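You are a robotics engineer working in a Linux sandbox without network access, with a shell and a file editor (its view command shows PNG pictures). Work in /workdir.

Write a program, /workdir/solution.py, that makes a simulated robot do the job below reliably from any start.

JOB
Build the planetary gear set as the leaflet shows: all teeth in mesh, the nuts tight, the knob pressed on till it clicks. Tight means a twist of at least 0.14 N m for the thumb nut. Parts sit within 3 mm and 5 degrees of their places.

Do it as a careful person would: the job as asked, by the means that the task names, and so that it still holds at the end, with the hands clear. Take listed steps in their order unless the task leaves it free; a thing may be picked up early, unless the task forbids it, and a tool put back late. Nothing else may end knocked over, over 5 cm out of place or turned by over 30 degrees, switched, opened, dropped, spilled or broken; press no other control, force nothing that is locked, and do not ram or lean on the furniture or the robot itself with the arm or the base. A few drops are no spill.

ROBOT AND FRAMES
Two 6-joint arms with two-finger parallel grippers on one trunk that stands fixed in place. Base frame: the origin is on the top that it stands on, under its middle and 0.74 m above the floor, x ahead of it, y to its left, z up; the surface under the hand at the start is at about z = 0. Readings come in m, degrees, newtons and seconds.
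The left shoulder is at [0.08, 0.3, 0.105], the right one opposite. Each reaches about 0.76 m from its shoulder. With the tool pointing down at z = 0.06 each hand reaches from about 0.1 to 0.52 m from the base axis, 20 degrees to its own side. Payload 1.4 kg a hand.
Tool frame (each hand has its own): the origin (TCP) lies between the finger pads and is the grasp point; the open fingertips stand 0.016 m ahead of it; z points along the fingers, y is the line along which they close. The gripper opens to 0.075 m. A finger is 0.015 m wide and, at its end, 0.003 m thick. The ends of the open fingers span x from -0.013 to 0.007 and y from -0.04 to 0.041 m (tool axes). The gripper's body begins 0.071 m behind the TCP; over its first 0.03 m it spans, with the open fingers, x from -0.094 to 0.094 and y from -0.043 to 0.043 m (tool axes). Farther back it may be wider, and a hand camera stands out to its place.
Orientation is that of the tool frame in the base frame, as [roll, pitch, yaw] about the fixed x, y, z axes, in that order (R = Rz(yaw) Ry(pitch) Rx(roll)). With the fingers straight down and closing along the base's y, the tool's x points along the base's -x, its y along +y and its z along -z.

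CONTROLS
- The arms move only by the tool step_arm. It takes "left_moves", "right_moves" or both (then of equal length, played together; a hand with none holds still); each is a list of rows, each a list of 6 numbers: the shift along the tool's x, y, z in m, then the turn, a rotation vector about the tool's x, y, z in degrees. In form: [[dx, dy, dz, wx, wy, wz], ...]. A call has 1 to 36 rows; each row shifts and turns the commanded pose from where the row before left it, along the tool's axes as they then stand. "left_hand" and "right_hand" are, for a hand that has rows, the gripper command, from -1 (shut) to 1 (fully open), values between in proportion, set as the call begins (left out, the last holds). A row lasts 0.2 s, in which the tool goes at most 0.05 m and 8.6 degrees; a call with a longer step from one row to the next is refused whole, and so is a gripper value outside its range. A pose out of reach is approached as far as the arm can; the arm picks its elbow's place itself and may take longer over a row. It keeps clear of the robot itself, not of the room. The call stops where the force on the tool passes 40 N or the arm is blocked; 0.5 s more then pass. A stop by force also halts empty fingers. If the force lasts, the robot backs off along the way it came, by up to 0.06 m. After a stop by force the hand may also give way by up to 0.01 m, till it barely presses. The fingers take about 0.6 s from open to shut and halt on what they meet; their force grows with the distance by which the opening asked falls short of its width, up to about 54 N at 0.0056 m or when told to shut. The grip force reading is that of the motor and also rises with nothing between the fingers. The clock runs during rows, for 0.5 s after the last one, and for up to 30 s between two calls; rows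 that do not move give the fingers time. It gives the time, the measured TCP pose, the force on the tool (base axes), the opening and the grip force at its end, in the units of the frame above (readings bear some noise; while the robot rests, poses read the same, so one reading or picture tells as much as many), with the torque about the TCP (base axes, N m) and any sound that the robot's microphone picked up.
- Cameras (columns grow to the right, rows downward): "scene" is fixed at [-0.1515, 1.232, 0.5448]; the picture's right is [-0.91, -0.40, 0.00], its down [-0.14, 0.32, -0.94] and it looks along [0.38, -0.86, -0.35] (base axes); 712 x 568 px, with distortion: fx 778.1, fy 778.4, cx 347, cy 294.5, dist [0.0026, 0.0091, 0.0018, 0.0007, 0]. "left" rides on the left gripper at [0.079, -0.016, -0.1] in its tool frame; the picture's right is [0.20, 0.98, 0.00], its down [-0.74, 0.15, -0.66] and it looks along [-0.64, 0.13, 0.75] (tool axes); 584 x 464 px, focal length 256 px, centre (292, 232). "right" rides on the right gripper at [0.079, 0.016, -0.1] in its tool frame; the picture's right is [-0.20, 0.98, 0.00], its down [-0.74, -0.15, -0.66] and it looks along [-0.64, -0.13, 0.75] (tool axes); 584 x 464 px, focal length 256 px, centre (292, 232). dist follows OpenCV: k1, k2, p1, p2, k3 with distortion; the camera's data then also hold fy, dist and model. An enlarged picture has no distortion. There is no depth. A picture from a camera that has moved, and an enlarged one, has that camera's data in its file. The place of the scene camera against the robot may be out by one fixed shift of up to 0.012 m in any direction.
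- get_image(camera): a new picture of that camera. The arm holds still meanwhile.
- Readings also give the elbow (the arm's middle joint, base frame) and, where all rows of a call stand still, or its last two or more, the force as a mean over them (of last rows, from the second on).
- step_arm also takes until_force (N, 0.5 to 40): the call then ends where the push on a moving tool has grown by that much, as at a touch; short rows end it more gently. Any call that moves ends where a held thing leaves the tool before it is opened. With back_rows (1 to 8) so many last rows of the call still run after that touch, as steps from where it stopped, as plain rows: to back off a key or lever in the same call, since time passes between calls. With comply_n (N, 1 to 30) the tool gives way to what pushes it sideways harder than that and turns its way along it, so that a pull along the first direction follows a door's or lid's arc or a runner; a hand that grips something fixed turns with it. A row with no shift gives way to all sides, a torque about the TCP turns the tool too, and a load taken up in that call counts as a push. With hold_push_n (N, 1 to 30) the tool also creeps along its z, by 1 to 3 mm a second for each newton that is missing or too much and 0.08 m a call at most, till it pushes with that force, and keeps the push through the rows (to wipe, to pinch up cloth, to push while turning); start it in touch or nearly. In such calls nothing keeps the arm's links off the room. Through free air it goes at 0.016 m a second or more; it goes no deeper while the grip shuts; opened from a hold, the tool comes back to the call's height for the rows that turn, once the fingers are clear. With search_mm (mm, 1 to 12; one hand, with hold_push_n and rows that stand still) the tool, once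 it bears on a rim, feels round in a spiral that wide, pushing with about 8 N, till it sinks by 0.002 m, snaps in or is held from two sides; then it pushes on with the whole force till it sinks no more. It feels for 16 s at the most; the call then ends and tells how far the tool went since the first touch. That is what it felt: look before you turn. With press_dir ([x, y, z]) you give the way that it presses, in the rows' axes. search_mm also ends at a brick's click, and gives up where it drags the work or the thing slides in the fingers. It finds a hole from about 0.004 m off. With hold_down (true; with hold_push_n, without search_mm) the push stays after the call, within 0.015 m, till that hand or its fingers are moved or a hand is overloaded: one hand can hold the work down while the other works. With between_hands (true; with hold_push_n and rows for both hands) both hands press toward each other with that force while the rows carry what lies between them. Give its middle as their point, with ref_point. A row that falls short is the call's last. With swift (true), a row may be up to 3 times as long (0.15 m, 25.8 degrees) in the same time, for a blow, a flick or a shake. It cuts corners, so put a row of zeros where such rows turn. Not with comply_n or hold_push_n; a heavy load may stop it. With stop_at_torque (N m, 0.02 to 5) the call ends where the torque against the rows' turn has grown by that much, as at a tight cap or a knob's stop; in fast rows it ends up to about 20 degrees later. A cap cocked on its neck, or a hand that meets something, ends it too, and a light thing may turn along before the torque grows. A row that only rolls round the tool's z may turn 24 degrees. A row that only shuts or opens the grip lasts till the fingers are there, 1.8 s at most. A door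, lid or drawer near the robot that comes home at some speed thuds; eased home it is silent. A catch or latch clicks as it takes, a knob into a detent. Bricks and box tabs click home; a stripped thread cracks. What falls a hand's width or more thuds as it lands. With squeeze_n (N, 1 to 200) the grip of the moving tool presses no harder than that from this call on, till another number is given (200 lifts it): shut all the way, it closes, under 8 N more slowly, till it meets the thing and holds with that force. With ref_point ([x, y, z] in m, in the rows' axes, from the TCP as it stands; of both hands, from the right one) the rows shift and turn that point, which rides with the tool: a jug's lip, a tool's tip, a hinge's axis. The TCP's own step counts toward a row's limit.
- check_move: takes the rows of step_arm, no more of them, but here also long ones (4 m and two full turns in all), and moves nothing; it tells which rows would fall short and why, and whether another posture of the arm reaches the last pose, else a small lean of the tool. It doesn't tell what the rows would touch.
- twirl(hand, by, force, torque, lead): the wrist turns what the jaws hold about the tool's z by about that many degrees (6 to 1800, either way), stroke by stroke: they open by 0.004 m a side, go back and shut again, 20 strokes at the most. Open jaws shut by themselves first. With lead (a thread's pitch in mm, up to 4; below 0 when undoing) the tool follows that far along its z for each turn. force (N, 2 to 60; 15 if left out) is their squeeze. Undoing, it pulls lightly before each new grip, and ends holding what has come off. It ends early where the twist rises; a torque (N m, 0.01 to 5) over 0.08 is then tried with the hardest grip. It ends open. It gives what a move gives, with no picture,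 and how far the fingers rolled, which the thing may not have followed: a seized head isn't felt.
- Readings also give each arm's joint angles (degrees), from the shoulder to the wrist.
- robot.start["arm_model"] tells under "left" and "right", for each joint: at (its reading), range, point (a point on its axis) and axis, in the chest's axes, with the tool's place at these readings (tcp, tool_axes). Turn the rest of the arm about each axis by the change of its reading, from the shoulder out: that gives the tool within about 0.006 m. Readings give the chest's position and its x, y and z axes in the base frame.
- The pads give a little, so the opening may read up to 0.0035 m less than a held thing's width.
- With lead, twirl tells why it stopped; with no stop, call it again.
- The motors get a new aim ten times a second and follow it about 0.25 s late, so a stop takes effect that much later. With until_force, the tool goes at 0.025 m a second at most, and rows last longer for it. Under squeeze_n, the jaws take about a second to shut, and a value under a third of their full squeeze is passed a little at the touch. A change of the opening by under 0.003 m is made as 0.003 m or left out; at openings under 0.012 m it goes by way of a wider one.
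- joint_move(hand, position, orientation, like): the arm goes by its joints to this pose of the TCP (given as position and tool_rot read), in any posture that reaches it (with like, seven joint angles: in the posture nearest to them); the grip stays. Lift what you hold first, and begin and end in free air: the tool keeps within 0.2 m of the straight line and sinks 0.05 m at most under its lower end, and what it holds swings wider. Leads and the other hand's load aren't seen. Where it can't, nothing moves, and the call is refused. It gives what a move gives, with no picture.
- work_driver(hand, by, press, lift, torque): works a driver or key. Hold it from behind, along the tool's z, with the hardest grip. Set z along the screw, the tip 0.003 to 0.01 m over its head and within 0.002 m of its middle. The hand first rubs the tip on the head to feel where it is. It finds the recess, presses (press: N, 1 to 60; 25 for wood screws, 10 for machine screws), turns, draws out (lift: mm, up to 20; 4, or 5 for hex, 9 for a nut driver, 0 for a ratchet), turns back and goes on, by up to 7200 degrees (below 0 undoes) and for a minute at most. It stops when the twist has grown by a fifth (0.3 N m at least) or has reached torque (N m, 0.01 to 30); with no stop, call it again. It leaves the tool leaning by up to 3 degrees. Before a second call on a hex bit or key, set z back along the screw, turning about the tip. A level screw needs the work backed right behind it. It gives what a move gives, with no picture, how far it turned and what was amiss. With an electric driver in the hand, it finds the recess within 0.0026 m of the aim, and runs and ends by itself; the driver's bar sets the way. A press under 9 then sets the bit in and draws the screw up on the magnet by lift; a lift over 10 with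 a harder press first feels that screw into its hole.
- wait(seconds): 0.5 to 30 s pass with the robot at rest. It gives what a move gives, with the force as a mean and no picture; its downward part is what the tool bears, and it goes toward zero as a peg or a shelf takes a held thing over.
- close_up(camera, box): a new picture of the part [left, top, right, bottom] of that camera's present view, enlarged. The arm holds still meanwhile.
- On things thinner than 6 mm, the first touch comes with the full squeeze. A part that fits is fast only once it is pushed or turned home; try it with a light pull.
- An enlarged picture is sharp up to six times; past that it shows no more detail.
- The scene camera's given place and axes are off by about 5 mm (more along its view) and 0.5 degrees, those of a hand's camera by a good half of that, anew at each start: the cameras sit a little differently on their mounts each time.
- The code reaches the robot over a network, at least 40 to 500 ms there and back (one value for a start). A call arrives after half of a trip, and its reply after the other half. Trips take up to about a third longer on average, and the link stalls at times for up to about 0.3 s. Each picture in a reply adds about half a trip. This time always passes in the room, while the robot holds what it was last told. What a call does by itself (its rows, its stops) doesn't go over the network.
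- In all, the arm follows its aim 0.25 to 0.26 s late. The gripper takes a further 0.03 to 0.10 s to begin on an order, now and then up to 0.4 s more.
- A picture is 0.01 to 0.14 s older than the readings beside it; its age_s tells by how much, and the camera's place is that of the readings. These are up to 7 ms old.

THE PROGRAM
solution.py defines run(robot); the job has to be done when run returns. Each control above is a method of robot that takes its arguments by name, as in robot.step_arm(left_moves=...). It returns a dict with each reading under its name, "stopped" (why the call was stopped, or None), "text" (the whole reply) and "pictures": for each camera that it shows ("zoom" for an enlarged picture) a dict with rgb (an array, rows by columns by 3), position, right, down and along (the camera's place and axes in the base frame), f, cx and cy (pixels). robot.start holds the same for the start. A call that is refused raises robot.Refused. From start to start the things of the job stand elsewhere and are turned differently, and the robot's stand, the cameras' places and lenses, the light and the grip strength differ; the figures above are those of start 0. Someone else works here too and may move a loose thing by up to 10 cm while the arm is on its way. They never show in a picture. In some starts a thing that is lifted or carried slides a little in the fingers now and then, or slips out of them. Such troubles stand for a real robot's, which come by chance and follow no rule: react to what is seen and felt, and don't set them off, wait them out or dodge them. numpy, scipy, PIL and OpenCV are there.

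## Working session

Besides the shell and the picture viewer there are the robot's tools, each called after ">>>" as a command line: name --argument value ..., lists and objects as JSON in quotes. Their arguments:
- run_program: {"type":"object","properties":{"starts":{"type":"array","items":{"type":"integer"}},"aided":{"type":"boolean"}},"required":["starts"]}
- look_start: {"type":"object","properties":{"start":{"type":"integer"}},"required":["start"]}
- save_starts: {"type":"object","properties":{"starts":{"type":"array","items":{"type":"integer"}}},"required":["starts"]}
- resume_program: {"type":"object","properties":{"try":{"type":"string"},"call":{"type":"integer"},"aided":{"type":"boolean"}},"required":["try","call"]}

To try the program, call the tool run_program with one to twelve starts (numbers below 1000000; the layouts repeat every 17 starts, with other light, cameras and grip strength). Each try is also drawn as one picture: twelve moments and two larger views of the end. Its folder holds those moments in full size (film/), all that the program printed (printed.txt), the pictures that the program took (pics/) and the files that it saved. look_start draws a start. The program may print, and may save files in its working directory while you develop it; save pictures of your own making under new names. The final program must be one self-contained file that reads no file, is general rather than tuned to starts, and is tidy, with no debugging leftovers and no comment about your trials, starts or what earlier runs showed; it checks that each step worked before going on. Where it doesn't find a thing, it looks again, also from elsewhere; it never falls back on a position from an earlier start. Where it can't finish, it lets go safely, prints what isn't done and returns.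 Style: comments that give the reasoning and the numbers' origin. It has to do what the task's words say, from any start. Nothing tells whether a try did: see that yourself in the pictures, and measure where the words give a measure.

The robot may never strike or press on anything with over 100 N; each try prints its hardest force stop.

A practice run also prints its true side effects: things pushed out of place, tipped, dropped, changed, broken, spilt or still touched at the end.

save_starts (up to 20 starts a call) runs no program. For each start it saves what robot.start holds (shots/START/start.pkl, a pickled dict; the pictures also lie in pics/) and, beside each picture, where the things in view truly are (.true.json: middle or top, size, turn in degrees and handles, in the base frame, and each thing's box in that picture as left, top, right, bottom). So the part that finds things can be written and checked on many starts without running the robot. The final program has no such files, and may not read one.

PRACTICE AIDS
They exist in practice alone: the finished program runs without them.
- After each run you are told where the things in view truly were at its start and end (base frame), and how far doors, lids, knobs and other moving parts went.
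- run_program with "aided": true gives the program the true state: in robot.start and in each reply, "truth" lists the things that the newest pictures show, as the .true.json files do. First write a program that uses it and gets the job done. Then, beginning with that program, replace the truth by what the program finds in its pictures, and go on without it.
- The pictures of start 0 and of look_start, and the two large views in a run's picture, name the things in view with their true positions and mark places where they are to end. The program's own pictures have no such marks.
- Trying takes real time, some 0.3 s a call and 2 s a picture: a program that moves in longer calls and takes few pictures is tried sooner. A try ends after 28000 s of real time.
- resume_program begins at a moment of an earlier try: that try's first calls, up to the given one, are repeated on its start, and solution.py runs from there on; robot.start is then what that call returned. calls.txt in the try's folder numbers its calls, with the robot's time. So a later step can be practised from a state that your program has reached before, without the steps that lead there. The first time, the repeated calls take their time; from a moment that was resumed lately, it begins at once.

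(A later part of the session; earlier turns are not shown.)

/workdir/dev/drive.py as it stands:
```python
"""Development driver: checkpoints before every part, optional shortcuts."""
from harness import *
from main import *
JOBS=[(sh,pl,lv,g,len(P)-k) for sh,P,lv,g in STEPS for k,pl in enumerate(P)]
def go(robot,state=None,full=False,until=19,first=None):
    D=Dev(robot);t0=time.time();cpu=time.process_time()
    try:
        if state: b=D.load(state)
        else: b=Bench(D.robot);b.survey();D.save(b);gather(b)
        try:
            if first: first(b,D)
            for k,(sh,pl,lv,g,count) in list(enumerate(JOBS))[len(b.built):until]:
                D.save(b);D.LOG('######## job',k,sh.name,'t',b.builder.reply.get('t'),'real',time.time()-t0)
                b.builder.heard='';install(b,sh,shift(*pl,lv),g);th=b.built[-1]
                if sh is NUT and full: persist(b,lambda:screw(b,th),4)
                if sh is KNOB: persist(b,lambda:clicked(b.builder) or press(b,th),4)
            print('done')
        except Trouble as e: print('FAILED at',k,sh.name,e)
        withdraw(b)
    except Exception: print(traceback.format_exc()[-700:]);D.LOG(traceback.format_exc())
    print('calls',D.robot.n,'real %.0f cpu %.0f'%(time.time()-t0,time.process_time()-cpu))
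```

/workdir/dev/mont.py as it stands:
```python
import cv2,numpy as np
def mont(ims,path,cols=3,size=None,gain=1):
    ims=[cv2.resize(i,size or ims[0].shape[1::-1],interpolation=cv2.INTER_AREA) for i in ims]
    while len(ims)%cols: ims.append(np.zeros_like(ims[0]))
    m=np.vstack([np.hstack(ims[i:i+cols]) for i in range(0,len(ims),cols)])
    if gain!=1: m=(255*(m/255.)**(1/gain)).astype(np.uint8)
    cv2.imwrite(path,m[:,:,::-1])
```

```bash
cd /workdir/dev; cat src/60_world.py
```

```text
# ---------------------------------------------------------------- the bench as a whole


class Bench:
    """What is known of the bench, and the arms' ways across it."""

    def __init__(self, robot):
        self.arms = [Arm(robot, name) for name in ("left", "right")]  # after the survey, the builder comes first
        self.stand = self.leaflet = None
        self.loose = []  # things on the table
        self.built = []  # things on the stand, with poses in the stand's frame
        self.table, self.tints = TableMap(), {}
        self.stale = False  # whether things were taken since the table was mapped
        self.chance = np.random.default_rng(0)

    @property
    def builder(self):
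        return self.arms[0]

    def other(self, arm):
        return self.arms[arm is self.arms[0]]

    def work(self):
        """The stand and what is on it."""
        return [(STAND.solids, self.stand)] + [(thing.shape.solids, self.stand @ thing.pose) for thing in self.built]

    def cover(self, arm):
        """Whatever may hide a part of the work from this arm's camera."""
        return self.work() + ([(arm.load.shape.solids, arm.pose @ arm.load.pose)] if arm.load else [])

    def around(self, without=None):
        """The loose things, but for faint sightings and those that are only a piece of something much surer."""
        def piece(thing):
            return any(whole.weight > 4 * thing.weight and norm(whole.place - thing.place) < whole.shape.radius + 0.005
                       for whole in self.loose)
        return [thing for thing in self.loose if thing is not without and thing.weight > 0.03 and not piece(thing)]

    def spare(self, shape):
        """The likeliest things of this kind, as many as the kit has left."""
        things = sorted([thing for thing in self.around() if thing.shape is shape], key=lambda thing: (thing.misses, -thing.weight))
        return things[:KIT[shape] - sum(thing.shape is shape for thing in self.built)]

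    def surplus(self):
        """The sightings that the kit has no part for."""
        return [thing for thing in self.around() if thing not in self.spare(thing.shape)]

    def weed(self):
        """Forgets the weak ones among those, such as gleams on the wood; tells whether there were any."""
        weak = [thing for thing in self.surplus() if thing.weight < 2]
        for thing in weak:
            thing.votes = {}
        return bool(weak)

    def reconsider(self, shape):
        """A missing part may have been taken for one of another kind. This renames the likeliest, for a close look."""
        strays = [thing for thing in self.surplus() if thing.shape in FALLS and 0.3 < thing.weight < SURE and not thing.misses]
        for thing in sorted(strays, key=lambda thing: (thing.shape.colour != shape.colour, -thing.weight))[:1]:
            thing.shape, thing.votes = shape, {shape: thing.weight}

    def room(self, arm, width, load=None, without=None):
        other = self.other(arm)
        things = self.work() + [(LEAFLET, self.leaflet)] * (self.leaflet is not None)
        things += [(thing.shape.solids, thing.pose) for thing in self.around(without)]
        robot = [(TRUNK, np.eye(4)), (FOOT, shift(*other.base, 0))] + list(zip(LINKS, links(other.side, PARKED + other.offset)))
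        return Room(arm, things, robot + hand_groups(other.pose_at(PARKED), other.width), width, load)

    def travel(self, arm, q, opening=None):
        """Moves an arm through free air. Only one arm is out at a time."""
        if q is not PARKED:
            self.park(self.other(arm))
        path = None if q is None else self.room(arm, max(arm.width, opening or 0), arm.load).route(q)
        if path is None:
            raise Trouble("the %s arm has no free way" % arm.name)
        arm.follow(path, rest=2, opening=opening)
        if (np.abs(to_vector(inv(arm.pose_at(q)) @ arm.pose)) > [0.03] * 3 + [rad(8)] * 3).any():
            raise Trouble("the %s arm fell short" % arm.name)

    def reach(self, arm, pose, opening=None):
        self.travel(arm, arm.joints(pose, 0), opening)

    def park(self, arm):
        if np.abs(arm.q - PARKED).max() > rad(8):
            self.travel(arm, PARKED)

    def sweep(self, arm):
        """Pictures of the arm's side of the table, from high over its foot, looking left and then right of it."""
        pictures = []
        for each in self.arms:
            self.park(each)
        for roll, azimuths in ((-100, range(OUTWARD, 61, 20)), (80, range(90, OUTWARD, -20))):
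            for azimuth in azimuths:
                arm.follow([tucked(rad([azimuth, 0, 0, 0, 0, roll]))], rest=1)
                pictures.append(overview(arm))
        arm.follow([PARKED])
        self.tints[arm.name] = wood_tint(pictures)
        return pictures

    def blobs(self, picture):
        return Blobs(picture, self.tints[picture.arm.name])

    def notice(self, pictures):
        """Adds these pictures to the map of the table, and what they show to the loose things."""
        sightings = []
        for picture in pictures:
            blobs, eye = self.blobs(picture), picture.camera[:3, 3]
            self.table.add(blobs)
            for shape, pose, overlap in blobs.things():
                # A sighting counts for more the better it matches, the nearer the camera and the nearer the stand.
                offset = act(inv(self.stand), pose[:3, 3])
                weight = overlap ** 4 * min(1, (0.45 / norm(pose[:3, 3] - eye)) ** 4) * np.exp(-(norm(offset) / 0.65) ** 6)
                if shape is not STAND and np.abs(offset).max() > 0.08 and norm(pose[:2, 3] - picture.arm.base) < 0.9:
                    sightings.append((shape, pose, weight))
        for shape, pose, weight in sorted(sightings, key=lambda sighting: -sighting[2]):
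            gaps = [norm(thing.place - pose[:2, 3]) / (0.012 + 0.7 * min(shape.radius, thing.shape.radius)) for thing in self.loose]
            if min(gaps, default=2) > 1:
                self.loose.append(Thing(shape, pose))
                gaps.append(0)
            self.loose[np.argmin(gaps)].add(shape, pose, weight + 1e-9)
        LOG('things', [(t.shape.name[:5], (t.place * 1e3).round().astype(int).tolist(), round(float(t.weight), 2)) for t in self.around()])

    def chart(self, pictures):
        self.table, self.loose = TableMap(), []
        self.notice(pictures)
        self.leaflet = self.table.leaflet(self.stand[:2, 3])

    def look_at(self, arm, place):
        """A wide picture of a place from one of its nearer and steeper viewpoints, another one each time."""
        views = viewpoints(self.room(arm, arm.width, arm.load), np.r_[place, 0], self.chance, 12)
        if not views:
            raise Trouble("the %s arm can't look there" % arm.name)
        self.travel(arm, min(views, key=lambda view: abs(view[1] - 0.33) - 0.2 * (arm.pose_at(view[0]) @ arm.mount)[2, 3] / view[1])[0])
        picture = overview(arm)
        LOG('look', picture=picture)
        return picture

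    def look_round(self, place, count=2):
        arm = min(self.arms, key=lambda arm: norm(arm.base - place) + 0.15 * (arm is not self.builder))
        try:
            self.notice([self.look_at(arm, place) for _ in range(count)])
        except Trouble:
            self.notice(self.sweep(arm))

    def search(self, round_number):
        """Looks for things again: by sweeps as at first, and in every other round from close by, all round the stand."""
        if round_number % 2 == 0:
            self.notice([picture for arm in self.arms for picture in self.sweep(arm)])
            return
        places = self.stand[:2, 3] + np.vstack([circle(0.17, 6), circle(0.4, 10)])
        for place in places[self.table.shares(places[:, None] + circle(0.06, 8))[..., 0].max(1) > 0.5]:
            with contextlib.suppress(Trouble):
                self.look_round(place, 1)

    def survey(self):
        """Finds everything, and with the stand as a gauge, the errors of both arms."""
        for arm in self.arms:
            measure_mount(arm)
            arm.follow([tucked(arm.q * (1, 0, 0, 0, 0, 0)), PARKED])
        pictures, fits = [], []
        while not fits:
            if len(pictures) > 70:
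                raise Trouble("the stand is not to be seen")
            pictures += [picture for arm in self.arms for picture in self.sweep(arm)]
            fits = [fit_stand_anyhow(picture, pose)[0] for picture in pictures
                    for shape, pose, _ in self.blobs(picture).things() if shape is STAND]
            fits = sorted([fit for fit in fits if fit.quality > 0.75], key=lambda fit: -fit.quality * fit.count)
        fits = [fit for fit in fits if (np.abs(to_vector(inv(fits[0].pose) @ fit.pose)) < [0.15] * 3 + [0.4] * 3).all()]
        self.stand = calibrate(self.arms, fits)
        self.arms.sort(key=lambda arm: norm(arm.base - self.stand[:2, 3]))
        self.chart(pictures)
        for arm in self.arms:
            for q in telling_views(self.room(arm, FULL_OPENING), self.stand, self.chance, 8):
                with contextlib.suppress(Trouble):
                    self.travel(arm, q)
                if arm.mount_quality < 0.9:
                    measure_mount(arm)
                known = sum(fit.picture.arm is arm for fit in fits) > 1
                picture = photograph(arm, surroundings(STAND, self.stand, 0.01 if known else 0.06))
                fit = Fit(picture, STAND, self.stand, LOOSE, search=0.02 if known else 0.06, reach=0.01)
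                fit = Fit(picture, STAND, fit.pose, LOOSE, reach=0.003)
                LOG('view', arm.name, fit=fit)
                if fit.quality > 0.7:
                    fits.append(fit)
                    self.stand = calibrate(self.arms, fits)
            self.park(arm)
        self.chart(pictures)

    def view_stand(self, arm):
        """The stand's pose as this arm sees it from where it is: its remaining errors cancel near here."""
        doubt, cover = (0.003, 0.003, 0.002, 0.004, 0.004, 0.02), self.cover(arm)[1:]
        for search in (0.004, 0.01):
            picture = photograph(arm, surroundings(STAND, self.stand, -0.02))
            fit = Fit(picture, STAND, self.stand, doubt, cover, search)
            if fit.quality < 0.7:  # working a part in may have turned the stand by some degrees
                fit = Fit(picture, STAND, standing(*fit.pose[:3, 3], yaw_of(fit.pose)), doubt, cover)
            LOG('stand', to_vector(inv(self.stand) @ fit.pose) * 1e3, fit=fit)
            if fit.quality > 0.5 and fit.count > 50:
                self.stand = standing(*fit.pose[:2, 3], 0, yaw_of(fit.pose))
                return fit.pose
        raise Astray("the stand is not where it was")

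    def find_stand(self):
        """Finds the stand again, with what is on it, within 0.1 m of where it was."""
        for _ in range(3):
            picture, fits = self.look_at(self.builder, self.stand[:2, 3]), []
            for offset in np.vstack([(0, 0), circle(0.07, 6)]):
                pose = shift(*offset, 0) @ self.stand
                for search, reach in ((0.045, 0.012), (0, 0.005), (0, 0.002)):
                    cover = [(thing.shape.solids, pose @ thing.pose) for thing in self.built]
                    fit = Fit(picture, STAND, pose, (0.02, 0.02, 0.003, 0.006, 0.006, 0.15), cover, search, reach)
                    pose = standing(*fit.pose[:2, 3], 0, yaw_of(fit.pose))
                fits.append((fit.quality * (fit.count > 80), pose, fit))
            quality, pose, fit = max(fits, key=lambda found: found[0])
            LOG('found stand', to_vector(inv(self.stand) @ pose) * 1e3, fit=fit)
            if quality > 0.6:
                self.stand = pose
                return
        raise Trouble("the stand is not to be seen")
```

```bash
cd /workdir/dev; cat src/45_blobs.py; cat drop.py sol_drop.py
```

```text
# ---------------------------------------------------------------- finding things on the wood
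# Colours are logarithms of ratios (red/green, green/blue) and of brightness, taken relative to the
# wood around: that cancels each camera's cast and exposure, and most shadows.


def log_colours(rgb):
    red, green, blue = np.log(cv2.GaussianBlur(rgb.astype(np.float32), (0, 0), 0.8) + 8).transpose(2, 0, 1)
    return np.dstack([red - green, green - blue, green])


def wood_tint(pictures):
    """The commonest warm colour in these pictures."""
    colours = np.vstack([log_colours(picture.rgb[::6, ::6]).reshape(-1, 3) for picture in pictures])
    warm = colours[(colours[:, 0] + colours[:, 1] > 0.33) & (colours[:, 2] > 4.2)]
    return np.median(warm, 0)


def hull_of(mask):
    corners = cv2.findNonZero(mask.astype(np.uint8))
    return mask if corners is None else cv2.fillConvexPoly(np.zeros(mask.shape, np.uint8), cv2.convexHull(corners), 1) > 0


class Blobs:
    """Splits a picture into bare wood and patches of other colours."""

    def __init__(self, picture, tint):
        self.picture = picture
        colours = log_colours(picture.rgb) - tint.astype(np.float32)
        small = cv2.resize(colours, None, fx=1 / 8, fy=1 / 8, interpolation=cv2.INTER_AREA)
        woody = ((np.abs(small - (0, 0, 0.1)) < (0.09, 0.14, 0.7)).all(2)).astype(np.float32)[..., None]
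        spread = np.clip(picture.f / 250, 2, 8)
        around = cv2.GaussianBlur(small * woody, (0, 0), spread) / (cv2.GaussianBlur(woody, (0, 0), spread)[..., None] + 0.02)
        self.colours = colours - cv2.resize(around, tuple(picture.size))
        red, yellow, light = self.colours.transpose(2, 0, 1)
        self.hues = {"red": red > 0.35, "yellow": (yellow > 0.35) & (red < 0.35), "teal": red < -0.45}
        other = (red + yellow < -0.15) | (light < -0.62) | (red > 0.35) | (yellow > 0.35)
        hand = picture.silhouette(Body(*hand_groups(picture.tool, picture.width)))
        self.clear = cv2.dilate(hand, np.ones((3, 3)), iterations=int(picture.f / 30)) == 0
        self.other = cv2.morphologyEx(other.astype(np.uint8), cv2.MORPH_CLOSE, np.ones((3, 3))) & self.clear
        self.wood = self.clear & (self.other == 0)
        self.border = cv2.erode(self.clear.astype(np.uint8), np.ones((3, 3)), borderValue=0) == 0
        self.pale = red + yellow < -0.08

    def outlines(self, mask):
        """Filled masks of the patches that are no smaller than a spacer and no larger than the stand."""
        for contour in cv2.findContours(mask, cv2.RETR_EXTERNAL, cv2.CHAIN_APPROX_SIMPLE)[0]:
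            if len(contour) > 4:
                footprint = self.picture.ground(contour[:, 0])[:, :2].astype(np.float32)
                if 0.7e-4 < cv2.contourArea(footprint) < 0.045 and norm(footprint - self.picture.arm.base, axis=1).max() < 1:
                    yield cv2.drawContours(np.zeros_like(self.other), [contour], 0, 1, -1) > 0

    def pieces(self, neck):
        """Things that touch make one patch. This gives the pieces that it falls into at necks narrower than neck."""
        contours = cv2.findContours(self.other, cv2.RETR_EXTERNAL, cv2.CHAIN_APPROX_SIMPLE)[0]
        filled = cv2.drawContours(np.zeros_like(self.other), contours, -1, 1, -1)
        ground = self.picture.ground(np.dstack(np.indices(filled.shape)[::-1]))
        radius = self.picture.f * neck / 2 / np.minimum(act(inv(self.picture.camera), ground)[..., 2], 0.9)
        cores = cv2.distanceTransform(filled, cv2.DIST_L2, 5) > radius
        distance, labels = cv2.distanceTransformWithLabels((~cores).astype(np.uint8), cv2.DIST_L2, 5)
        wholes = cv2.connectedComponents(filled)[1]
        pairs = np.unique(np.c_[wholes[cores], labels[cores]], axis=0)
        for whole, label in pairs:
            if np.count_nonzero(pairs[:, 0] == whole) > 1:
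                yield from self.outlines(((wholes == whole) & (labels == label) & (distance < 1.5 * radius)).astype(np.uint8))

    def candidates(self, patch):
        """The kinds that a patch of this colour may be."""
        coloured = (self.other[patch] > 0).sum()
        for hue, mask in self.hues.items():
            if mask[patch].sum() > 0.45 * coloured:
                return [shape for shape in KIT if shape.colour == hue]
        light = np.median(self.colours[patch][:, 2])
        return [STAND, CARRIER, BEARING] + [SHORT, NUT] * bool(light < -0.45) + [LONG] * bool(light > -0.5)

    def matches(self, patch, shape, lean=0.0):
        """Lays the shape's outline on the patch at each heading that matters; yields their overlap (0 to 1) and the pose."""
        picture, rest = self.picture, shape.lying(lean) if lean else np.eye(4)
        if shape is CARRIER:
            patch = patch & (self.other > 0)
        if shape is RING:
            patch = hull_of(patch) & self.clear
        rows, columns = np.nonzero(patch)
        body = Body((shape.solids, rest))
        level = (body.bottom + body.top) / 2
        middle = picture.ground([columns.mean(), rows.mean()], level)
        yaws = {STAND: range(0, 90, 10), CARRIER: range(0, 120, 12)}.get(shape, range(0, 360, 12) if 0 < lean < np.pi else [0])
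        for yaw in rad(yaws):
            place = middle[:2]
            for _ in range(4 if shape in (STAND, RING) else 2):
                outline = picture.silhouette(Body((shape.solids, standing(*place, 0, yaw) @ rest))) > 0
                outline = (hull_of(outline) if shape is RING else outline) & self.clear
                moments = cv2.moments(outline.astype(np.uint8), True)
                if not 0.35 < moments["m00"] / len(rows) < 3:
                    return
                centre = np.array([moments["m10"], moments["m01"]]) / moments["m00"]
                place = place + (middle - picture.ground(centre, level))[:2]
            common = np.count_nonzero(outline & patch)
            yield common / (moments["m00"] + len(rows) - common), standing(*place, 0, yaw) @ rest

    def guesses(self, patch, shapes, falls=False):
        """Overlap, pose and shape for each way in which one of these shapes may make this patch, the best first."""
        models = [(patch, shape, shape) for shape in shapes]
        if LONG in shapes:  # its flank mirrors the wood: it may show as only a little paler, or not at all
            near = cv2.dilate(patch.astype(np.uint8), np.ones((3, 3)), iterations=int(np.sqrt(patch.sum()) / 2)) > 0
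            models.append((patch | self.pale & near, LONG, LONG))
            if np.percentile(self.colours[patch][:, 2], 60) > 0:
                models.append((patch, LONG_TOP, LONG))
        found = [(*match, shape) for mask, model, shape in models for lean in rad([0] + FALLS.get(model, []) * falls)
                 for match in self.matches(mask, model, lean)]
        return sorted(found, key=lambda guess: -guess[0])

    def share_in_view(self, shape, pose):
        pixels = self.picture.project(act(pose, np.vstack([solid.points for solid in shape.solids])))
        inside = pixels[self.picture.contains(pixels, 4)].astype(int)
        return self.clear[inside[:, 1], inside[:, 0]].sum() / len(pixels)

    def things(self):
        """Shape, pose and overlap of what the patches most likely are. Only large things may be partly out of view."""
        patches = [(patch, 0.5) for patch in self.outlines(self.other)]
        for patch, least in patches + [(piece, 0.72) for neck in (0.011, 0.02) for piece in self.pieces(neck)]:
            cut = (patch & self.border).any()
            shapes = [shape for shape in self.candidates(patch) if not cut or shape in (STAND, RING)]
            for overlap, pose, shape in self.guesses(patch, shapes)[:1]:
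                if overlap > max(least, 0.7 * cut) and self.share_in_view(shape, pose) > 0.45:
                    yield shape, pose, overlap

    def identify(self, place):
        """The fit of whichever small part is at this place in a close picture, upright or fallen; None if none fits."""
        near = self.picture.silhouette(Body(([prism(circle(0.015, 16, place), 0, 0.02)], np.eye(4)))) > 0
        fits = []
        for patch in (patch for patch in self.outlines(self.other) if (patch & near).any()):
            guesses = self.guesses(patch, [shape for shape in self.candidates(patch) if shape in FALLS], True)
            tried = []
            for overlap, pose, shape in guesses:
                if overlap > 0.75 * guesses[0][0] and not any(shape is kind and pose[:3, 2] @ axis > 0.95 for kind, axis in tried):
                    tried.append((shape, pose[:3, 2]))
                    fit = fit_any_turn(self.picture, shape, pose, leeway(shape, 0.005, 0.15), search=0.003)
                    fits.append(Fit(self.picture, shape, fit.pose, leeway(shape, 0.005, 0.15)))
        fits = [fit for fit in fits if fit.quality > 0.6 and abs(Body((fit.shape.solids, fit.pose)).bottom) < 0.012]
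        return max(fits, key=lambda fit: fit.quality + 0.1 * (lean_of(fit.pose) < rad(45)), default=None)  # upright is likelier
"""Dev scenario: let parts fall from a tilted, moving hand, then fetch them again."""
from drive import *
import copy
def drops(shapes):
  def first(b,D):
    a=b.builder;res=[]
    for sh in shapes:
      mounting=[(t,GRIPS[sh].holds(t)) for t in MOUNT_TILTS];count=[0];tried=set()
      def task():
          count[0]+=1;fetch(b,sh,mounting,tried);return bool(a.load)
      n=KIT[sh];hidden=[]
      try:
        with contextlib.redirect_stdout(io.StringIO()): persist(b,task,6)
        dummy=copy.copy(sh);GRIPS[dummy]=GRIPS[sh];KIT[dummy]=2
        hidden=b.spare(sh)[:n-1]
        for t in hidden: t.keep=t.votes;t.shape,t.votes=dummy,{dummy:100}
        del KIT[dummy];KIT[sh]=1
        oldspare=Bench.spare
        b.spare=lambda s:[t for t in hidden] if s is dummy else oldspare(b,s)
        for _ in range(50):
            here=a.pose;goal=shift(*here[:3,3]+np.r_[b.chance.uniform(-.03,.03,2),.02])@to_pose(np.r_[0,0,0,polar(b.chance.uniform(.3,.6),b.chance.uniform(0,TAU)),0])@frame(here[:3,:3])
            q=a.joints(goal,rad(3))
            if q is not None and b.room(a,.06,a.load).gap(q)>.015 and norm(goal[:2,3]-b.stand[:2,3])>.11: a.glide(goal);break
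        load,a.load=a.load,None;a.grip(.06);a.grip(0);a.load=load
        D.LOG('######## dropped',sh.name,a.pose[:3,3]*1e3)
        count[0]=0;tried=set()
        with contextlib.suppress(Trouble): recover(b,None)
        try:
            with contextlib.redirect_stdout(io.StringIO()): persist(b,task,14)
            res.append('%s ok %d'%(sh.name,count[0]))
        except Trouble as e: res.append('%s LOST'%sh.name)
        D.LOG('######## result',res[-1])
        with contextlib.suppress(Trouble): recover(b,None)
      except Trouble as e:
        res.append('%s setup %s'%(sh.name,e))
        with contextlib.suppress(Trouble): recover(b,None)
      KIT[sh]=n;b.__dict__.pop('spare',None)
      for t in hidden: t.shape,t.votes=sh,t.keep
    print(res);b.park(a)
  return first
import sys
sys.path.insert(0,'/workdir/dev')
from drop import *
def run(robot):
    k=int(os.getcwd().split('start')[-1]);kinds=[SUN,PLANET,LONG,NUT,KNOB,SHORT,BEARING]
    go(robot,until=0,first=drops([kinds[(k*2+j)%7] for j in range(5)]))
```

```bash
cd /workdir/dev; cat src/30_shapes.py
```

```text
# ---------------------------------------------------------------- shapes
# Every thing is a few convex solids (for its outline, for what it hides and for collisions)
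# and a set of edges (for fitting it to pictures).

FACES = 18  # planes per solid: 16 sides, top and bottom


def lifted(outline, z):
    return np.c_[outline, np.full(len(outline), z)]


def circle(radius, count=16, centre=(0, 0)):
    return centre + polar(radius, np.arange(count) * TAU / count)


def rectangle(x0, x1, y0, y1):
    return np.array([[x0, y0], [x1, y0], [x1, y1], [x0, y1]])


def spun(outline, angle):
    return np.asarray(outline) @ turn(2, angle)[:2, :2].T


def traced(corners, spacing, closed=True):
    """Points along a polyline, each with its direction: rows of six numbers."""
    corners = np.vstack([corners, corners[:1]]) if closed else np.asarray(corners)
    legs = np.diff(corners, axis=0)
    lengths = norm(legs, axis=1)
    ends = np.cumsum(lengths)
    count = max(3, round(ends[-1] / spacing))
    along = (np.arange(count) + 0.5) * ends[-1] / count
    leg = np.searchsorted(ends, along)
    direction = legs[leg] / lengths[leg, None]
    return np.c_[corners[leg + 1] - direction * (ends[leg] - along)[:, None], direction]


class Solid:
    """The convex body between two matching outlines in space."""

    def __init__(self, bottom, top):
        self.corners = np.vstack([bottom, top])
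        planes = np.unique(ConvexHull(self.corners).equations.round(6), axis=0)
        self.planes = np.resize(planes, (FACES, 4))
        spacing = max(0.006, np.ptp(self.corners, axis=0).max() / 12)
        levels = np.linspace(0, 1, 2 + int(norm(top - bottom, axis=1).max() / spacing))
        rims = [bottom + share * (top - bottom) for share in levels]
        self.points = np.vstack([traced(rim, spacing)[:, :3] for rim in rims] + (rims if len(top) == 4 else []))


def prism(outline, z0, z1):
    return Solid(lifted(outline, z0), lifted(outline, z1))


class Body:
    """Solids put in their places: built from pairs of a list of solids and a pose."""

    def __init__(self, *groups):
        placed = [(solid, pose) for solids, pose in groups for solid in solids]
        self.corners = [act(pose, solid.corners) for solid, pose in placed]
        self.points = np.vstack([act(pose, solid.points) for solid, pose in placed])
        self.planes = np.array([solid.planes @ inv(pose) for solid, pose in placed], np.float32)
        self.low = np.array([corners.min(0) for corners in self.corners])
        self.high = np.array([corners.max(0) for corners in self.corners])
        self.bottom, self.top = self.low[:, 2].min(), self.high[:, 2].max()

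    def hides(self, points, eye):
        """Which points lie behind or inside the body. It is shrunk a little, so as not to hide its own edges."""
        normals, levels = self.planes[..., :3], self.planes[..., 3] + 0.0003
        start = normals @ points.T.astype(np.float32) + levels[..., None]
        slope = (normals @ eye.astype(np.float32) + levels)[..., None] - start
        crossing = -start / np.where(slope == 0, 1e-9, slope)
        enter = np.where(slope < 0, crossing, 0).max(1)
        leave = np.where(slope >= 0, crossing, 1).min(1)
        return (enter < leave).any(0)

    def distance(self, points, limit):
        """Least distance of the points from the body (never overrated), up to limit."""
        least = limit
        near = (self.low < points.max(0) + limit).all(1) & (self.high > points.min(0) - limit).all(1)
        for k in np.flatnonzero(near):
            close = points[((points > self.low[k] - limit) & (points < self.high[k] + limit)).all(1)]
            if len(close):
                least = min(least, (close @ self.planes[k, :, :3].T + self.planes[k, :, 3]).max(1).min())
        return least


class Shape:
    """A kind of thing, standing on z = 0. It looks the same after a turn by period (0: after any turn)."""

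    def __init__(self, name, colour, period=0.0):
        self.name, self.colour, self.period = name, colour, period
        self.solids, self.cylinders, self.lines = [], [], np.zeros((0, 6))
        self.screens = []  # what hides its own edges: finer than the solids where it has teeth

    def line(self, outline, z, closed=True):
        spacing = np.clip(np.ptp(outline, axis=0).max() / 14, 0.0012, 0.005)
        self.lines = np.vstack([self.lines, traced(lifted(outline, z), spacing, closed)])
        return self

    def rim(self, radius, z, centre=(0, 0)):
        return self.line(circle(radius, 120, centre), z)

    def block(self, outline, z0, z1):
        self.solids.append(prism(outline, z0, z1))
        self.screens.append(self.solids[-1])
        return self

    def cylinder(self, radius, z0, z1, centre=(0, 0)):
        self.cylinders.append((np.array(centre), radius, z0, z1))
        return self.block(circle(radius, 16, centre), z0, z1)

    def barrel(self, radius, z0, z1):
        return self.cylinder(radius, z0, z1).rim(radius, z0).rim(radius, z1)

    def lobed(self, radius, depth, z0, z1):
        """A grip with a wavy outline, one wave to a period."""
        angle = np.linspace(0, TAU, 240, endpoint=False)
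        outline = polar(radius + depth * np.cos(angle * TAU / self.period), angle)
        for z in (z0, z1):
            self.lines = np.vstack([self.lines, traced(lifted(outline, z), radius / 16)])
        return self.block(circle(radius, 16), z0, z1)

    def teeth(self, radii, halves):
        """One tooth to a period, of these half widths at these radii (root first), 12 mm high with roof-shaped ends."""
        side, low, high = np.c_[radii, halves], 0.0016, 0.0104
        outline = np.vstack([side, side[::-1] * (1, -1)])
        outward = radii[-1] > radii[0]
        for angle in np.arange(0, TAU - 0.01, self.period):
            corners = spun(outline, angle)
            ways = [lifted(corners, high)]
            if outward:
                self.screens.append(prism(corners, low, high))
                ways += [lifted(corners, low)] + [[(*tip, low), (*tip, high)] for tip in corners[len(side) - 1:len(side) + 1]]
            self.lines = np.vstack([self.lines] + [traced(way, 0.0025, False) for way in ways])
        if outward:
            self.screens.append(prism(circle(radii[0]), 0, 0.012))
            self.solids.append(prism(circle(radii[-1] - 0.001), 0, 0.012))
        return self

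    def edges(self, eye):
        """The fixed edges, and the flanks of the cylinders as seen from eye."""
        edges = [self.lines]
        for centre, radius, z0, z1 in self.cylinders:
            sight = eye[:2] - centre
            if norm(sight) > 1.5 * radius:
                for way in (-1, 1):
                    flank = centre + polar(radius, bearing_of(sight) + way * np.arccos(radius / norm(sight)))
                    edges.append(traced([[*flank, z0], [*flank, z1]], max(0.0012, (z1 - z0) / 14), False))
        return np.vstack(edges)

    @property
    def height(self):
        return max(solid.corners[:, 2].max() for solid in self.solids)

    @property
    def radius(self):
        return max(norm(solid.corners[:, :2], axis=1).max() for solid in self.solids)

    @property
    def waist(self):
        """The height of the middle of its widest part."""
        return max(self.solids, key=lambda solid: norm(solid.corners[:, :2], axis=1).max()).corners[:, 2].mean()

    def lying(self, lean):
        """Its pose where it touches the table at this lean, with its waist over the origin."""
        pose = turn(1, lean) @ shift(0, 0, -self.waist)
        return shift(0, 0, -Body((self.solids, pose)).bottom) @ pose


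# The measures of the kit, in metres, were taken from close pictures of its parts.
POST_ANGLES = rad([90, 210, 330])
POSTS = polar(0.036, POST_ANGLES)
POST_TOP, PIN_TOP, DISC_TOP = 0.076, 0.0465, 0.014


def stand_shape():
    shape = Shape("stand", "cream", TAU)
    corner = 0.0675 + polar(0.0105, np.linspace(0, TAU / 4, 4))
    plate = np.vstack([spun(corner, k * TAU / 4) for k in range(4)])
    shape.block(plate, 0, 0.0097).line(plate, 0.002).line(plate, 0.0097)
    shape.block(circle(0.0719), 0.0097, DISC_TOP).rim(0.0719, 0.0097).rim(0.0719, DISC_TOP)
    shape.cylinder(0.00383, 0.024, PIN_TOP).rim(0.00296, PIN_TOP)
    for angle, post in zip(POST_ANGLES, POSTS):
        pad = spun(rectangle(-0.070, -0.0576, -0.0108, 0.0108), angle)
        shape.block(pad, DISC_TOP, 0.022).line(pad, 0.022)
        shape.cylinder(0.00383, 0.018, POST_TOP - 0.001, post).rim(0.00296, POST_TOP, post)
    return shape


def ring_shape():
    shape = Shape("ring gear", "teal", TAU / 38).rim(0.06775, 0).rim(0.06775, 0.017).rim(0.0602, 0.017)
    for k in range(16):
        ends = (k + np.array([0, 1, 1, 0])) * TAU / 16
        shape.block(polar(np.array([0.06775, 0.06775, 0.0605, 0.0605]), ends), 0, 0.017)
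    return shape.teeth((0.0602, 0.0547), (0.0042, 0.00115))


def carrier_shape():
    shape = Shape("carrier", "grey", TAU / 3).block(circle(0.019), 0, 0.008).rim(0.01125, 0.008)
    arm = np.vstack([[0.0155, -0.011], (0.036, 0) + polar(0.011, np.linspace(-TAU / 4, TAU / 4, 13)), [0.0155, 0.011]])
    hub = polar(0.019, rad(np.linspace(42, 78, 6)))
    outline = np.vstack([spun(np.vstack([arm, hub]), angle) for angle in POST_ANGLES])
    for angle, post in zip(POST_ANGLES, POSTS):
        shape.block(spun(arm, angle), 0, 0.008).rim(0.0046, 0.008, post)
    return shape.line(outline, 0).line(outline, 0.008)


STAND, RING, CARRIER = stand_shape(), ring_shape(), carrier_shape()
SHORT = Shape("short spacer", "black").barrel(0.00797, 0.0001, 0.0079).rim(0.00485, 0.008)
BEARING = Shape("bearing", "black").barrel(0.011, 0, 0.007).rim(0.00946, 0.007).rim(0.00582, 0.007).rim(0.00457, 0.007)
PLANET = (Shape("planet gear", "yellow", TAU / 14).teeth((0.0169, 0.0206, 0.0234), (0.0025, 0.00235, 0.00095))
          .cylinder(0.01443, 0.012, 0.0215).rim(0.01443, 0.012).rim(0.0143, 0.022).rim(0.0085, 0.022).rim(0.0077, 0.021)
          .rim(0.0112, 0.0002))
SUN = (Shape("sun gear", "red", TAU / 10).teeth((0.0112, 0.0145, 0.0174), (0.0022, 0.0023, 0.0009))
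       .cylinder(0.009, 0.012, 0.0297).rim(0.009, 0.0297).cylinder(0.0055, 0.0297, 0.0368).rim(0.0055, 0.0368).rim(0.00435, 0.038))
LONG = Shape("long spacer", "white").barrel(0.00726, 0, 0.026).rim(0.005, 0.026).rim(0.0042, 0.0252)
LONG_TOP = Shape("long spacer", "white").block(circle(0.0075), 0.025, 0.026)
NUT = (Shape("thumb nut", "black", TAU / 18).block(circle(0.008), 0, 0.0028).lobed(0.01257, 0.00038, 0.0028, 0.01365)
       .rim(0.0055, 0.014).rim(0.0046, 0.014))
KNOB = Shape("knob", "red", TAU / 12).cylinder(0.01, 0, 0.0289).rim(0.01, 0).lobed(0.0207, 0.0014, 0.0289, 0.0414)
KIT = {SHORT: 3, BEARING: 3, PLANET: 3, SUN: 1, RING: 1, LONG: 3, CARRIER: 1, NUT: 3, KNOB: 1}
# The leans, in degrees, at which a part can come to rest after a fall.
FALLS = {SHORT: [90], BEARING: [90], PLANET: [90, 128, 180], SUN: [90, 115], LONG: [90], NUT: [90, 180], KNOB: [69, 90, 180]}


def finger(way):
    """A finger whose pad lies at y = 0: straight on the camera's side, flaring on the other."""
    return Solid(lifted(rectangle(-0.006, 0.0075, 0, way * 0.0025), TIP),
                 lifted(rectangle(-0.055, 0.010, 0, way * 0.021), -0.047))


def jaws_shape(width):
    """The outline of the open fingers' ends, as their camera sees it."""
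    shape = Shape("fingers", "black").block(circle(0.001), -0.2, -0.199)
    for way in (-1, 1):
        y = way * width / 2
        for ends in ([(-0.0082, y, 0.013), (-0.0303, y, -0.019)], [(-0.004, y, TIP), (0.0056, y, TIP)],
                     [(0.0076, y + way * 0.00225, 0.014), (0.0087, y + way * 0.0046, -0.004)]):
            shape.lines = np.vstack([shape.lines, traced(ends, 0.0012, False)])
    return shape


FINGERS = {way: [finger(way)] for way in (-1, 1)}
# The fingers' brackets, their rails and the gripper's body.
PALM = [prism(rectangle(-0.08, -0.042, -0.035, 0.035), -0.06, -0.036),
        prism(rectangle(-0.1, 0.01, -0.043, 0.043), -0.075, -0.054),
        prism(rectangle(-0.094, 0.02, -0.043, 0.043), -0.125, -0.07)]
CAMERA = [prism(rectangle(0.02, 0.094, -0.03, 0.03), -0.125, -0.092)]
# One box round each of upper arm, forearm, wrist motor and roll motor, in the frames that links() gives.
LINKS = [[prism(rectangle(-0.04, 0.04, -0.045, 0.045), 0, 0.3)],
         [prism(rectangle(0, 0.27, -0.04, 0.04), 0.01, 0.1)],
         [prism(rectangle(0.035, 0.112, -0.036, 0.036), -0.04, 0.103)],
         [prism(rectangle(0.03, 0.09, -0.036, 0.036), -0.036, 0.036)]]
# The leaning pole between the arms, the plates that they stand on, and the motor on each plate.
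TRUNK = [prism(circle(0.048, 16, (-0.005, 0.005)), 0, 0.04),
         Solid(lifted(circle(0.04, 16, (-0.005, 0.005)), 0.04), lifted(circle(0.03, 16, (-0.25, 0.005)), 0.6))]
TRUNK += [prism(rectangle(0.022, 0.098, foot - 0.102, foot + 0.102), 0, 0.008) for foot in (-0.3, 0.3)]
FOOT = [prism(circle(0.045), 0, 0.14)]
# The leaflet's easel: its foot line runs along y through the origin, and its board leans back toward +x.
LEAFLET_WIDTH = 0.405
LEAFLET = [Solid(lifted(rectangle(0, 0.2, -0.215, 0.215), 0), lifted(rectangle(0.14, 0.2, -0.215, 0.215), 0.28))]


def hand_groups(tool, width):
    return [(FINGERS[way], tool @ shift(0, way * width / 2, 0)) for way in (-1, 1)] + [(PALM, tool)]
```

```bash
cd /workdir/runs; for s in 0 4 14 15 8 12 7 11; do echo "=== $s"; sed -n '/dropped knob/,/result/p' 036_start$s/log.txt | grep -v '^ *things\|look' | cut -c1-200 | head -14; done
```

```text
=== 0
1685 ######## dropped knob [517.4 422.6 117.9]
1691 things [('ring ', [364, -312], 63.12), ('long ', [276, -177], 53.2), ('long ', [184, -166], 64.43), ('beari', [426, 492], 46.69), ('beari', [455, 271], 71.48), ('beari', [208, 447], 73.84), ('thu
1691 ==== pick knob left [460.4 385.7] r 0.409 tilt 0
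1693 sight knob [ 3.8  2.9 -8.4] z -8.41 q0.26 n158 #167
1694 sight knob [ 7.2 -0.9 -0.8] z -0.772 q0.21 n154 #168
1695 TROUBLE the knob is not as it was seen
1695 ==== stand up knob [179.3 180.    0. ]
1695 ==== pick knob left [461.5 395.6] r 0.413 tilt 0
1697 sight knob [ 0.3 -1.6  0.4] z 41.7 q0.93 n205 #169
1699 sight knob [0.  0.3 0.3] z 42 q0.91 n205 #170
1701 at grasp [ 0.2 -0.4  0.5] [ 1.  -0.2  1.7]
1702 closed 41.8 [-0.4 -0.5  0.4] [-0.4  0.   1.2]
1704 held knob [-0.5  0.4 -0.2] lean 179 slid 0.82 [-0.5  0.4 -0.2] 179 q0.80 n194 #171
1704 ==== put down knob [240.  540.   41.4]
=== 4
579 ######## dropped knob [374.4 -51.6 119. ]
585 things [('beari', [281, -43], 15.4), ('long ', [159, -27], 13.25), ('beari', [-3, -118], 2.44), ('beari', [444, -58], 11.74), ('long ', [343, 23], 14.11), ('short', [153, -130], 16.39), ('plane', 
678 things [('beari', [281, -43], 19.58), ('long ', [159, -27], 19.26), ('beari', [-3, -118], 3.26), ('beari', [444, -58], 15.12), ('long ', [343, 23], 19.7), ('short', [153, -130], 21.51), ('plane', 
681 things [('beari', [281, -43], 19.58), ('long ', [159, -27], 19.26), ('beari', [-3, -118], 3.26), ('beari', [444, -58], 15.12), ('long ', [343, 23], 19.7), ('short', [153, -130], 21.51), ('plane', 
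684 things [('beari', [281, -43], 20.06), ('long ', [159, -27], 20.15), ('beari', [-3, -118], 3.26), ('beari', [444, -58], 15.72), ('long ', [343, 23], 20.53), ('short', [153, -130], 22.18), ('plane',
687 things [('beari', [281, -43], 20.86), ('long ', [159, -27], 20.98), ('beari', [-3, -118], 3.26), ('beari', [444, -58], 15.72), ('long ', [343, 23], 20.7), ('short', [153, -130], 22.9), ('plane', [
690 things [('beari', [281, -43], 21.5), ('long ', [159, -27], 20.98), ('beari', [-3, -118], 3.26), ('beari', [444, -58], 15.72), ('long ', [343, 23], 21.25), ('short', [153, -130], 23.7), ('plane', [
693 things [('beari', [281, -43], 21.5), ('long ', [159, -27], 20.98), ('beari', [-3, -118], 3.26), ('beari', [444, -58], 15.72), ('long ', [343, 23], 21.25), ('short', [153, -130], 23.7), ('plane', [
696 things [('beari', [281, -43], 21.5), ('long ', [159, -27], 20.98), ('beari', [-3, -118], 3.26), ('beari', [444, -58], 15.72), ('long ', [343, 23], 21.25), ('short', [153, -130], 23.7), ('plane', [
699 things [('beari', [281, -43], 21.5), ('long ', [159, -27], 20.98), ('beari', [-3, -118], 3.26), ('beari', [444, -58], 15.72), ('long ', [343, 23], 21.25), ('short', [153, -130], 23.7), ('plane', [
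703 things [('beari', [281, -43], 21.5), ('long ', [159, -27], 20.98), ('beari', [-3, -118], 3.26), ('beari', [444, -58], 15.72), ('long ', [343, 23], 21.25), ('short', [153, -130], 23.7), ('plane', [
706 things [('beari', [281, -43], 22.21), ('long ', [159, -27], 20.98), ('beari', [-3, -118], 3.26), ('beari', [444, -58], 16.39), ('long ', [343, 23], 21.8), ('short', [153, -130], 23.7), ('plane', [
710 things [('beari', [281, -43], 22.21), ('long ', [159, -27], 21.86), ('beari', [-3, -118], 3.26), ('beari', [444, -58], 16.39), ('long ', [343, 23], 21.8), ('short', [153, -130], 23.7), ('plane', [
757 things [('beari', [281, -43], 24.92), ('long ', [159, -27], 25.73), ('beari', [-3, -118], 4.07), ('beari', [444, -58], 18.72), ('long ', [343, 23], 23.63), ('short', [153, -130], 28.19), ('plane',
=== 14
560 ######## dropped knob [365.4 282.8 117. ]
566 things [('ring ', [498, -264], 12.91), ('beari', [320, 259], 17.84), ('long ', [465, -67], 5.51), ('beari', [407, 16], 13.87), ('long ', [397, -155], 8.11), ('beari', [204, 180], 22.82), ('thumb',
659 things [('ring ', [498, -264], 17.07), ('beari', [320, 258], 23.12), ('long ', [465, -67], 8.29), ('beari', [407, 16], 17.75), ('long ', [397, -155], 11.57), ('beari', [204, 180], 30.17), ('thumb'
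659 ==== pick knob left [334.7 371.4] r 0.284 tilt 0
661 sight knob [-15.3  -7.5  -9. ] z -8.99 q0.22 n154 #70
662 sight knob [-15.9  -7.4  -7.7] z -7.71 q0.28 n155 #71
669 things [('ring ', [498, -264], 17.07), ('beari', [320, 258], 23.12), ('long ', [465, -67], 8.29), ('beari', [407, 16], 17.75), ('long ', [397, -155], 11.57), ('beari', [204, 180], 30.17), ('thumb'
669 TROUBLE the knob is not as it was seen
669 ==== pick knob left [329.5 360. ] r 0.276 tilt 0
671 sight knob [-8.4 -2.2 -4.9] z -4.9 q0.20 n156 #74
672 sight knob [-13.7   2.9  -1.9] z -1.9 q0.20 n156 #75
679 things [('ring ', [498, -264], 17.07), ('beari', [320, 258], 23.97), ('long ', [465, -67], 8.29), ('beari', [406, 16], 18.12), ('long ', [397, -155], 11.57), ('beari', [204, 180], 30.17), ('thumb'
679 TROUBLE the knob is not as it was seen
679 ==== pick knob left [322.9 364.3] r 0.271 tilt 0
=== 15
366 ######## dropped knob [ 218.8 -166.1  121.7]
372 things [('long ', [388, -363], 4.17), ('beari', [181, -300], 26.98), ('short', [350, 36], 9.54), ('beari', [487, -227], 6.07), ('short', [279, -385], 14.32), ('long ', [570, -303], 2.09), ('plane'
372 ==== pick knob right [224.    2.8] r 0.344 tilt 0
374 sight knob [ 5.4 -6.7  4.2] z 4.18 q0.16 n166 #76
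375 sight knob [-16.4  -2.4  -3.3] z -3.3 q0.24 n156 #77
376 TROUBLE the knob is not as it was seen
469 things [('long ', [388, -363], 8.34), ('beari', [181, -300], 36.22), ('short', [350, 36], 14.82), ('beari', [487, -228], 8.51), ('short', [279, -385], 18.39), ('long ', [570, -303], 4.13), ('plane
472 things [('long ', [388, -363], 8.34), ('beari', [181, -300], 36.22), ('short', [350, 36], 14.82), ('beari', [487, -228], 9.04), ('short', [279, -385], 18.39), ('long ', [571, -303], 5.07), ('plane
475 things [('long ', [388, -363], 8.34), ('beari', [181, -300], 36.22), ('short', [350, 36], 15.54), ('beari', [487, -227], 9.56), ('short', [279, -385], 18.39), ('long ', [571, -303], 5.84), ('plane
478 things [('long ', [388, -363], 8.34), ('beari', [181, -300], 36.22), ('short', [350, 36], 15.54), ('beari', [487, -227], 9.56), ('short', [279, -385], 18.39), ('long ', [571, -303], 5.84), ('plane
481 things [('long ', [388, -363], 8.34), ('beari', [181, -300], 36.96), ('short', [350, 36], 16.27), ('beari', [487, -227], 9.56), ('short', [279, -385], 18.39), ('long ', [571, -303], 5.84), ('plane
484 things [('long ', [388, -363], 8.34), ('beari', [181, -300], 36.96), ('short', [350, 36], 16.27), ('beari', [487, -227], 9.56), ('short', [279, -385], 18.67), ('long ', [571, -303], 5.84), ('plane
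487 things [('long ', [388, -363], 9.13), ('beari', [181, -300], 37.59), ('short', [350, 36], 16.27), ('beari', [487, -227], 9.56), ('short', [279, -385], 19.41), ('long ', [571, -303], 5.84), ('plane
490 things [('long ', [388, -363], 9.13), ('beari', [181, -300], 37.59), ('short', [350, 36], 16.27), ('beari', [487, -227], 9.56), ('short', [279, -385], 19.41), ('long ', [571, -303], 6.68), ('plane
=== 8
243 ######## dropped knob [271.7 -31.7 122.4]
249 things [('beari', [215, -163], 6.66), ('beari', [511, -262], 5.8), ('beari', [332, -175], 8.84), ('short', [253, -291], 7.63), ('long ', [472, -151], 2.04), ('plane', [458, -226], 6.49), ('plane',
342 things [('beari', [215, -163], 13.62), ('beari', [511, -262], 9.94), ('beari', [332, -175], 14.42), ('short', [254, -291], 14.72), ('long ', [472, -151], 4.52), ('plane', [458, -226], 10.33), ('pl
342 ==== pick knob right [ 356.9 -123.7] r 0.345 tilt 0
344 sight knob [-6.9 -5.7 -5.5] z -5.49 q0.18 n156 #46
345 sight knob [-10.   -1.9  -3.9] z -3.93 q0.24 n153 #47
352 things [('beari', [215, -163], 14.36), ('beari', [511, -262], 9.94), ('beari', [332, -175], 16.15), ('short', [254, -291], 15.57), ('long ', [472, -151], 5.14), ('plane', [458, -226], 10.33), ('pl
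352 TROUBLE the knob is not as it was seen
355 things [('beari', [215, -163], 14.36), ('beari', [511, -262], 9.94), ('beari', [332, -175], 16.15), ('short', [254, -291], 15.57), ('long ', [472, -151], 5.14), ('plane', [458, -226], 10.33), ('pl
358 things [('beari', [215, -163], 14.36), ('beari', [511, -262], 10.73), ('beari', [332, -175], 16.15), ('short', [254, -291], 16.38), ('long ', [472, -151], 5.98), ('plane', [458, -226], 11.06), ('p
361 things [('beari', [215, -163], 15.17), ('beari', [511, -261], 11.56), ('beari', [332, -174], 16.98), ('short', [254, -291], 17.25), ('long ', [472, -151], 5.98), ('plane', [458, -226], 11.06), ('p
364 things [('beari', [215, -163], 15.17), ('beari', [511, -261], 11.56), ('beari', [332, -174], 16.98), ('short', [254, -291], 17.25), ('long ', [472, -151], 5.98), ('plane', [458, -226], 11.06), ('p
367 things [('beari', [215, -163], 15.17), ('beari', [511, -261], 11.56), ('beari', [332, -174], 16.98), ('short', [254, -291], 17.25), ('long ', [472, -151], 5.98), ('plane', [458, -226], 11.06), ('p
370 things [('beari', [215, -163], 15.17), ('beari', [511, -261], 11.56), ('beari', [332, -174], 16.98), ('short', [254, -291], 17.25), ('long ', [472, -151], 5.98), ('plane', [458, -226], 11.06), ('p
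=== 12
276 ######## dropped knob [ 499.3 -170.9  123.1]
282 things [('long ', [222, -299], 16.2), ('beari', [244, -207], 10.58), ('short', [156, -285], 22.32), ('beari', [28, -102], 3.79), ('beari', [184, 20], 8.75), ('short', [354, -401], 7.78), ('plane',
282 ==== pick knob right [ 420.4 -165.2] r 0.385 tilt 0
284 sight knob [-3.   6.  -5.2] z -5.21 q0.24 n157 #31
285 sight knob [-3.   5.9 -5.4] z -5.45 q0.27 n157 #32
292 things [('long ', [222, -299], 16.2), ('beari', [244, -207], 11.44), ('short', [156, -285], 22.32), ('beari', [28, -102], 3.79), ('beari', [184, 20], 8.75), ('short', [354, -401], 8.53), ('plane',
292 TROUBLE the knob is not as it was seen
292 ==== pick knob right [ 423.4 -179.1] r 0.383 tilt 0
294 sight knob [-10.7  17.4  -1.5] z -1.49 q0.26 n155 #35
295 sight knob [-10.8  17.5  -1.8] z -1.81 q0.30 n155 #36
302 things [('long ', [222, -299], 16.2), ('beari', [244, -207], 12.14), ('short', [156, -285], 22.32), ('beari', [28, -102], 3.79), ('beari', [184, 20], 8.75), ('short', [354, -400], 9.36), ('plane',
302 TROUBLE the knob is not as it was seen
395 things [('long ', [222, -299], 24.21), ('beari', [244, -207], 16.26), ('short', [156, -285], 33.4), ('beari', [28, -102], 5.36), ('beari', [185, 21], 14.06), ('short', [354, -401], 13.43), ('plane
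395 ==== pick knob right [ 415.6 -173.2] r 0.378 tilt 10
=== 7
459 ######## dropped knob [289.8 454.  119.6]
465 things [('long ', [488, -25], 2.81), ('long ', [280, 56], 5.85), ('ring ', [413, -200], 5.14), ('beari', [419, 495], 5.82), ('beari', [176, 306], 11.64), ('thumb', [220, 170], 7.1), ('beari', [196
465 ==== pick knob left [195.8 574.7] r 0.306 tilt 0
467 sight knob [-4.9  2.7 -3.4] z -3.36 q0.25 n156 #80
468 sight knob [-8.9  3.6 -2.4] z -2.43 q0.20 n153 #81
469 TROUBLE the knob is not as it was seen
470 ==== stand up knob [178.4  90.   50. ]
470 ==== pick knob left [193.3 589. ] r 0.318 tilt 50
472 sight knob [0.9 1.9 1. ] z 47.4 q0.92 n213 #82
472 TROUBLE the knob has to be taken another way
473 ==== stand up knob [177.9 180.    0. ]
473 ==== pick knob left [194.2 590.9] r 0.32 tilt 0
475 sight knob [-0.2 -2.7 -0.7] z 46.6 q0.92 n205 #83
477 sight knob [-0.5 -0.  -0. ] z 46.6 q0.94 n202 #84
=== 11
388 ######## dropped knob [143.3 528.9 118.1]
394 things [('ring ', [394, -164], 8.63), ('long ', [105, 97], 6.5), ('thumb', [137, 293], 10.65), ('beari', [345, 445], 4.53), ('beari', [394, 291], 4.9), ('long ', [269, -129], 3.69), ('plane', [387
487 things [('ring ', [394, -164], 15.39), ('long ', [105, 96], 12.11), ('thumb', [137, 292], 19.62), ('beari', [345, 445], 6.07), ('beari', [394, 291], 8.1), ('long ', [269, -129], 7.37), ('plane', [
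487 ==== pick knob left [213.  399.8] r 0.183 tilt 0
489 sight knob [-12.5  -5.4  -3. ] z -2.96 q0.21 n154 #74
490 sight knob [-12.9  -7.2  -9.4] z -9.41 q0.25 n154 #75
491 TROUBLE the knob is not as it was seen
492 ==== stand up knob [179.3 180.   10. ]
492 ==== pick knob left [208.3 397.7] r 0.178 tilt 10
495 sight knob [1.  0.2 0.3] z 41.5 q0.94 n206 #76
498 sight knob [-0.3 -0.2  0.1] z 41.6 q0.94 n205 #77
499 at grasp [ 1.  -0.1  0.2] [-0.7 -0.2  0.9]
500 closed 41.9 [0.3 0.6 0.2] [-0.2  0.1  0.5]
502 held knob [ 0.8  0.3 -0.9] lean 179 slid 0.833 [ 0.8  0.3 -0.9] 179 q0.83 n198 #78
```

```bash
cd /workdir/dev; cat show.py; python show.py 036_start12 31,32,35,36 2 && cp a.png b.png; python show.py 036_start14 70,71,74,75 2
```

```text
import sys,glob,cv2
from mont import mont
d=glob.glob('/workdir/runs/*'+sys.argv[1])[-1] if not sys.argv[1].startswith('/') else sys.argv[1]
ks=[]
for a in sys.argv[2].split(','):
    ks+=list(range(int(a.split('-')[0]),int(a.split('-')[-1])+1))
ims=[]
for k in ks:
    for f in glob.glob(d+'/fits/%03d_*'%k):
        im=cv2.resize(cv2.imread(f)[:,:,::-1],(584,464));cv2.putText(im,f.split('/')[-1][:-4],(4,20),0,.7,(255,255,0),2);ims.append(im)
c=int(sys.argv[3]) if len(sys.argv)>3 else 3
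mont(ims,'/workdir/dev/a.png',c,size=(min(584,1600//c),min(464,1271//c)),gain=1.4)
```

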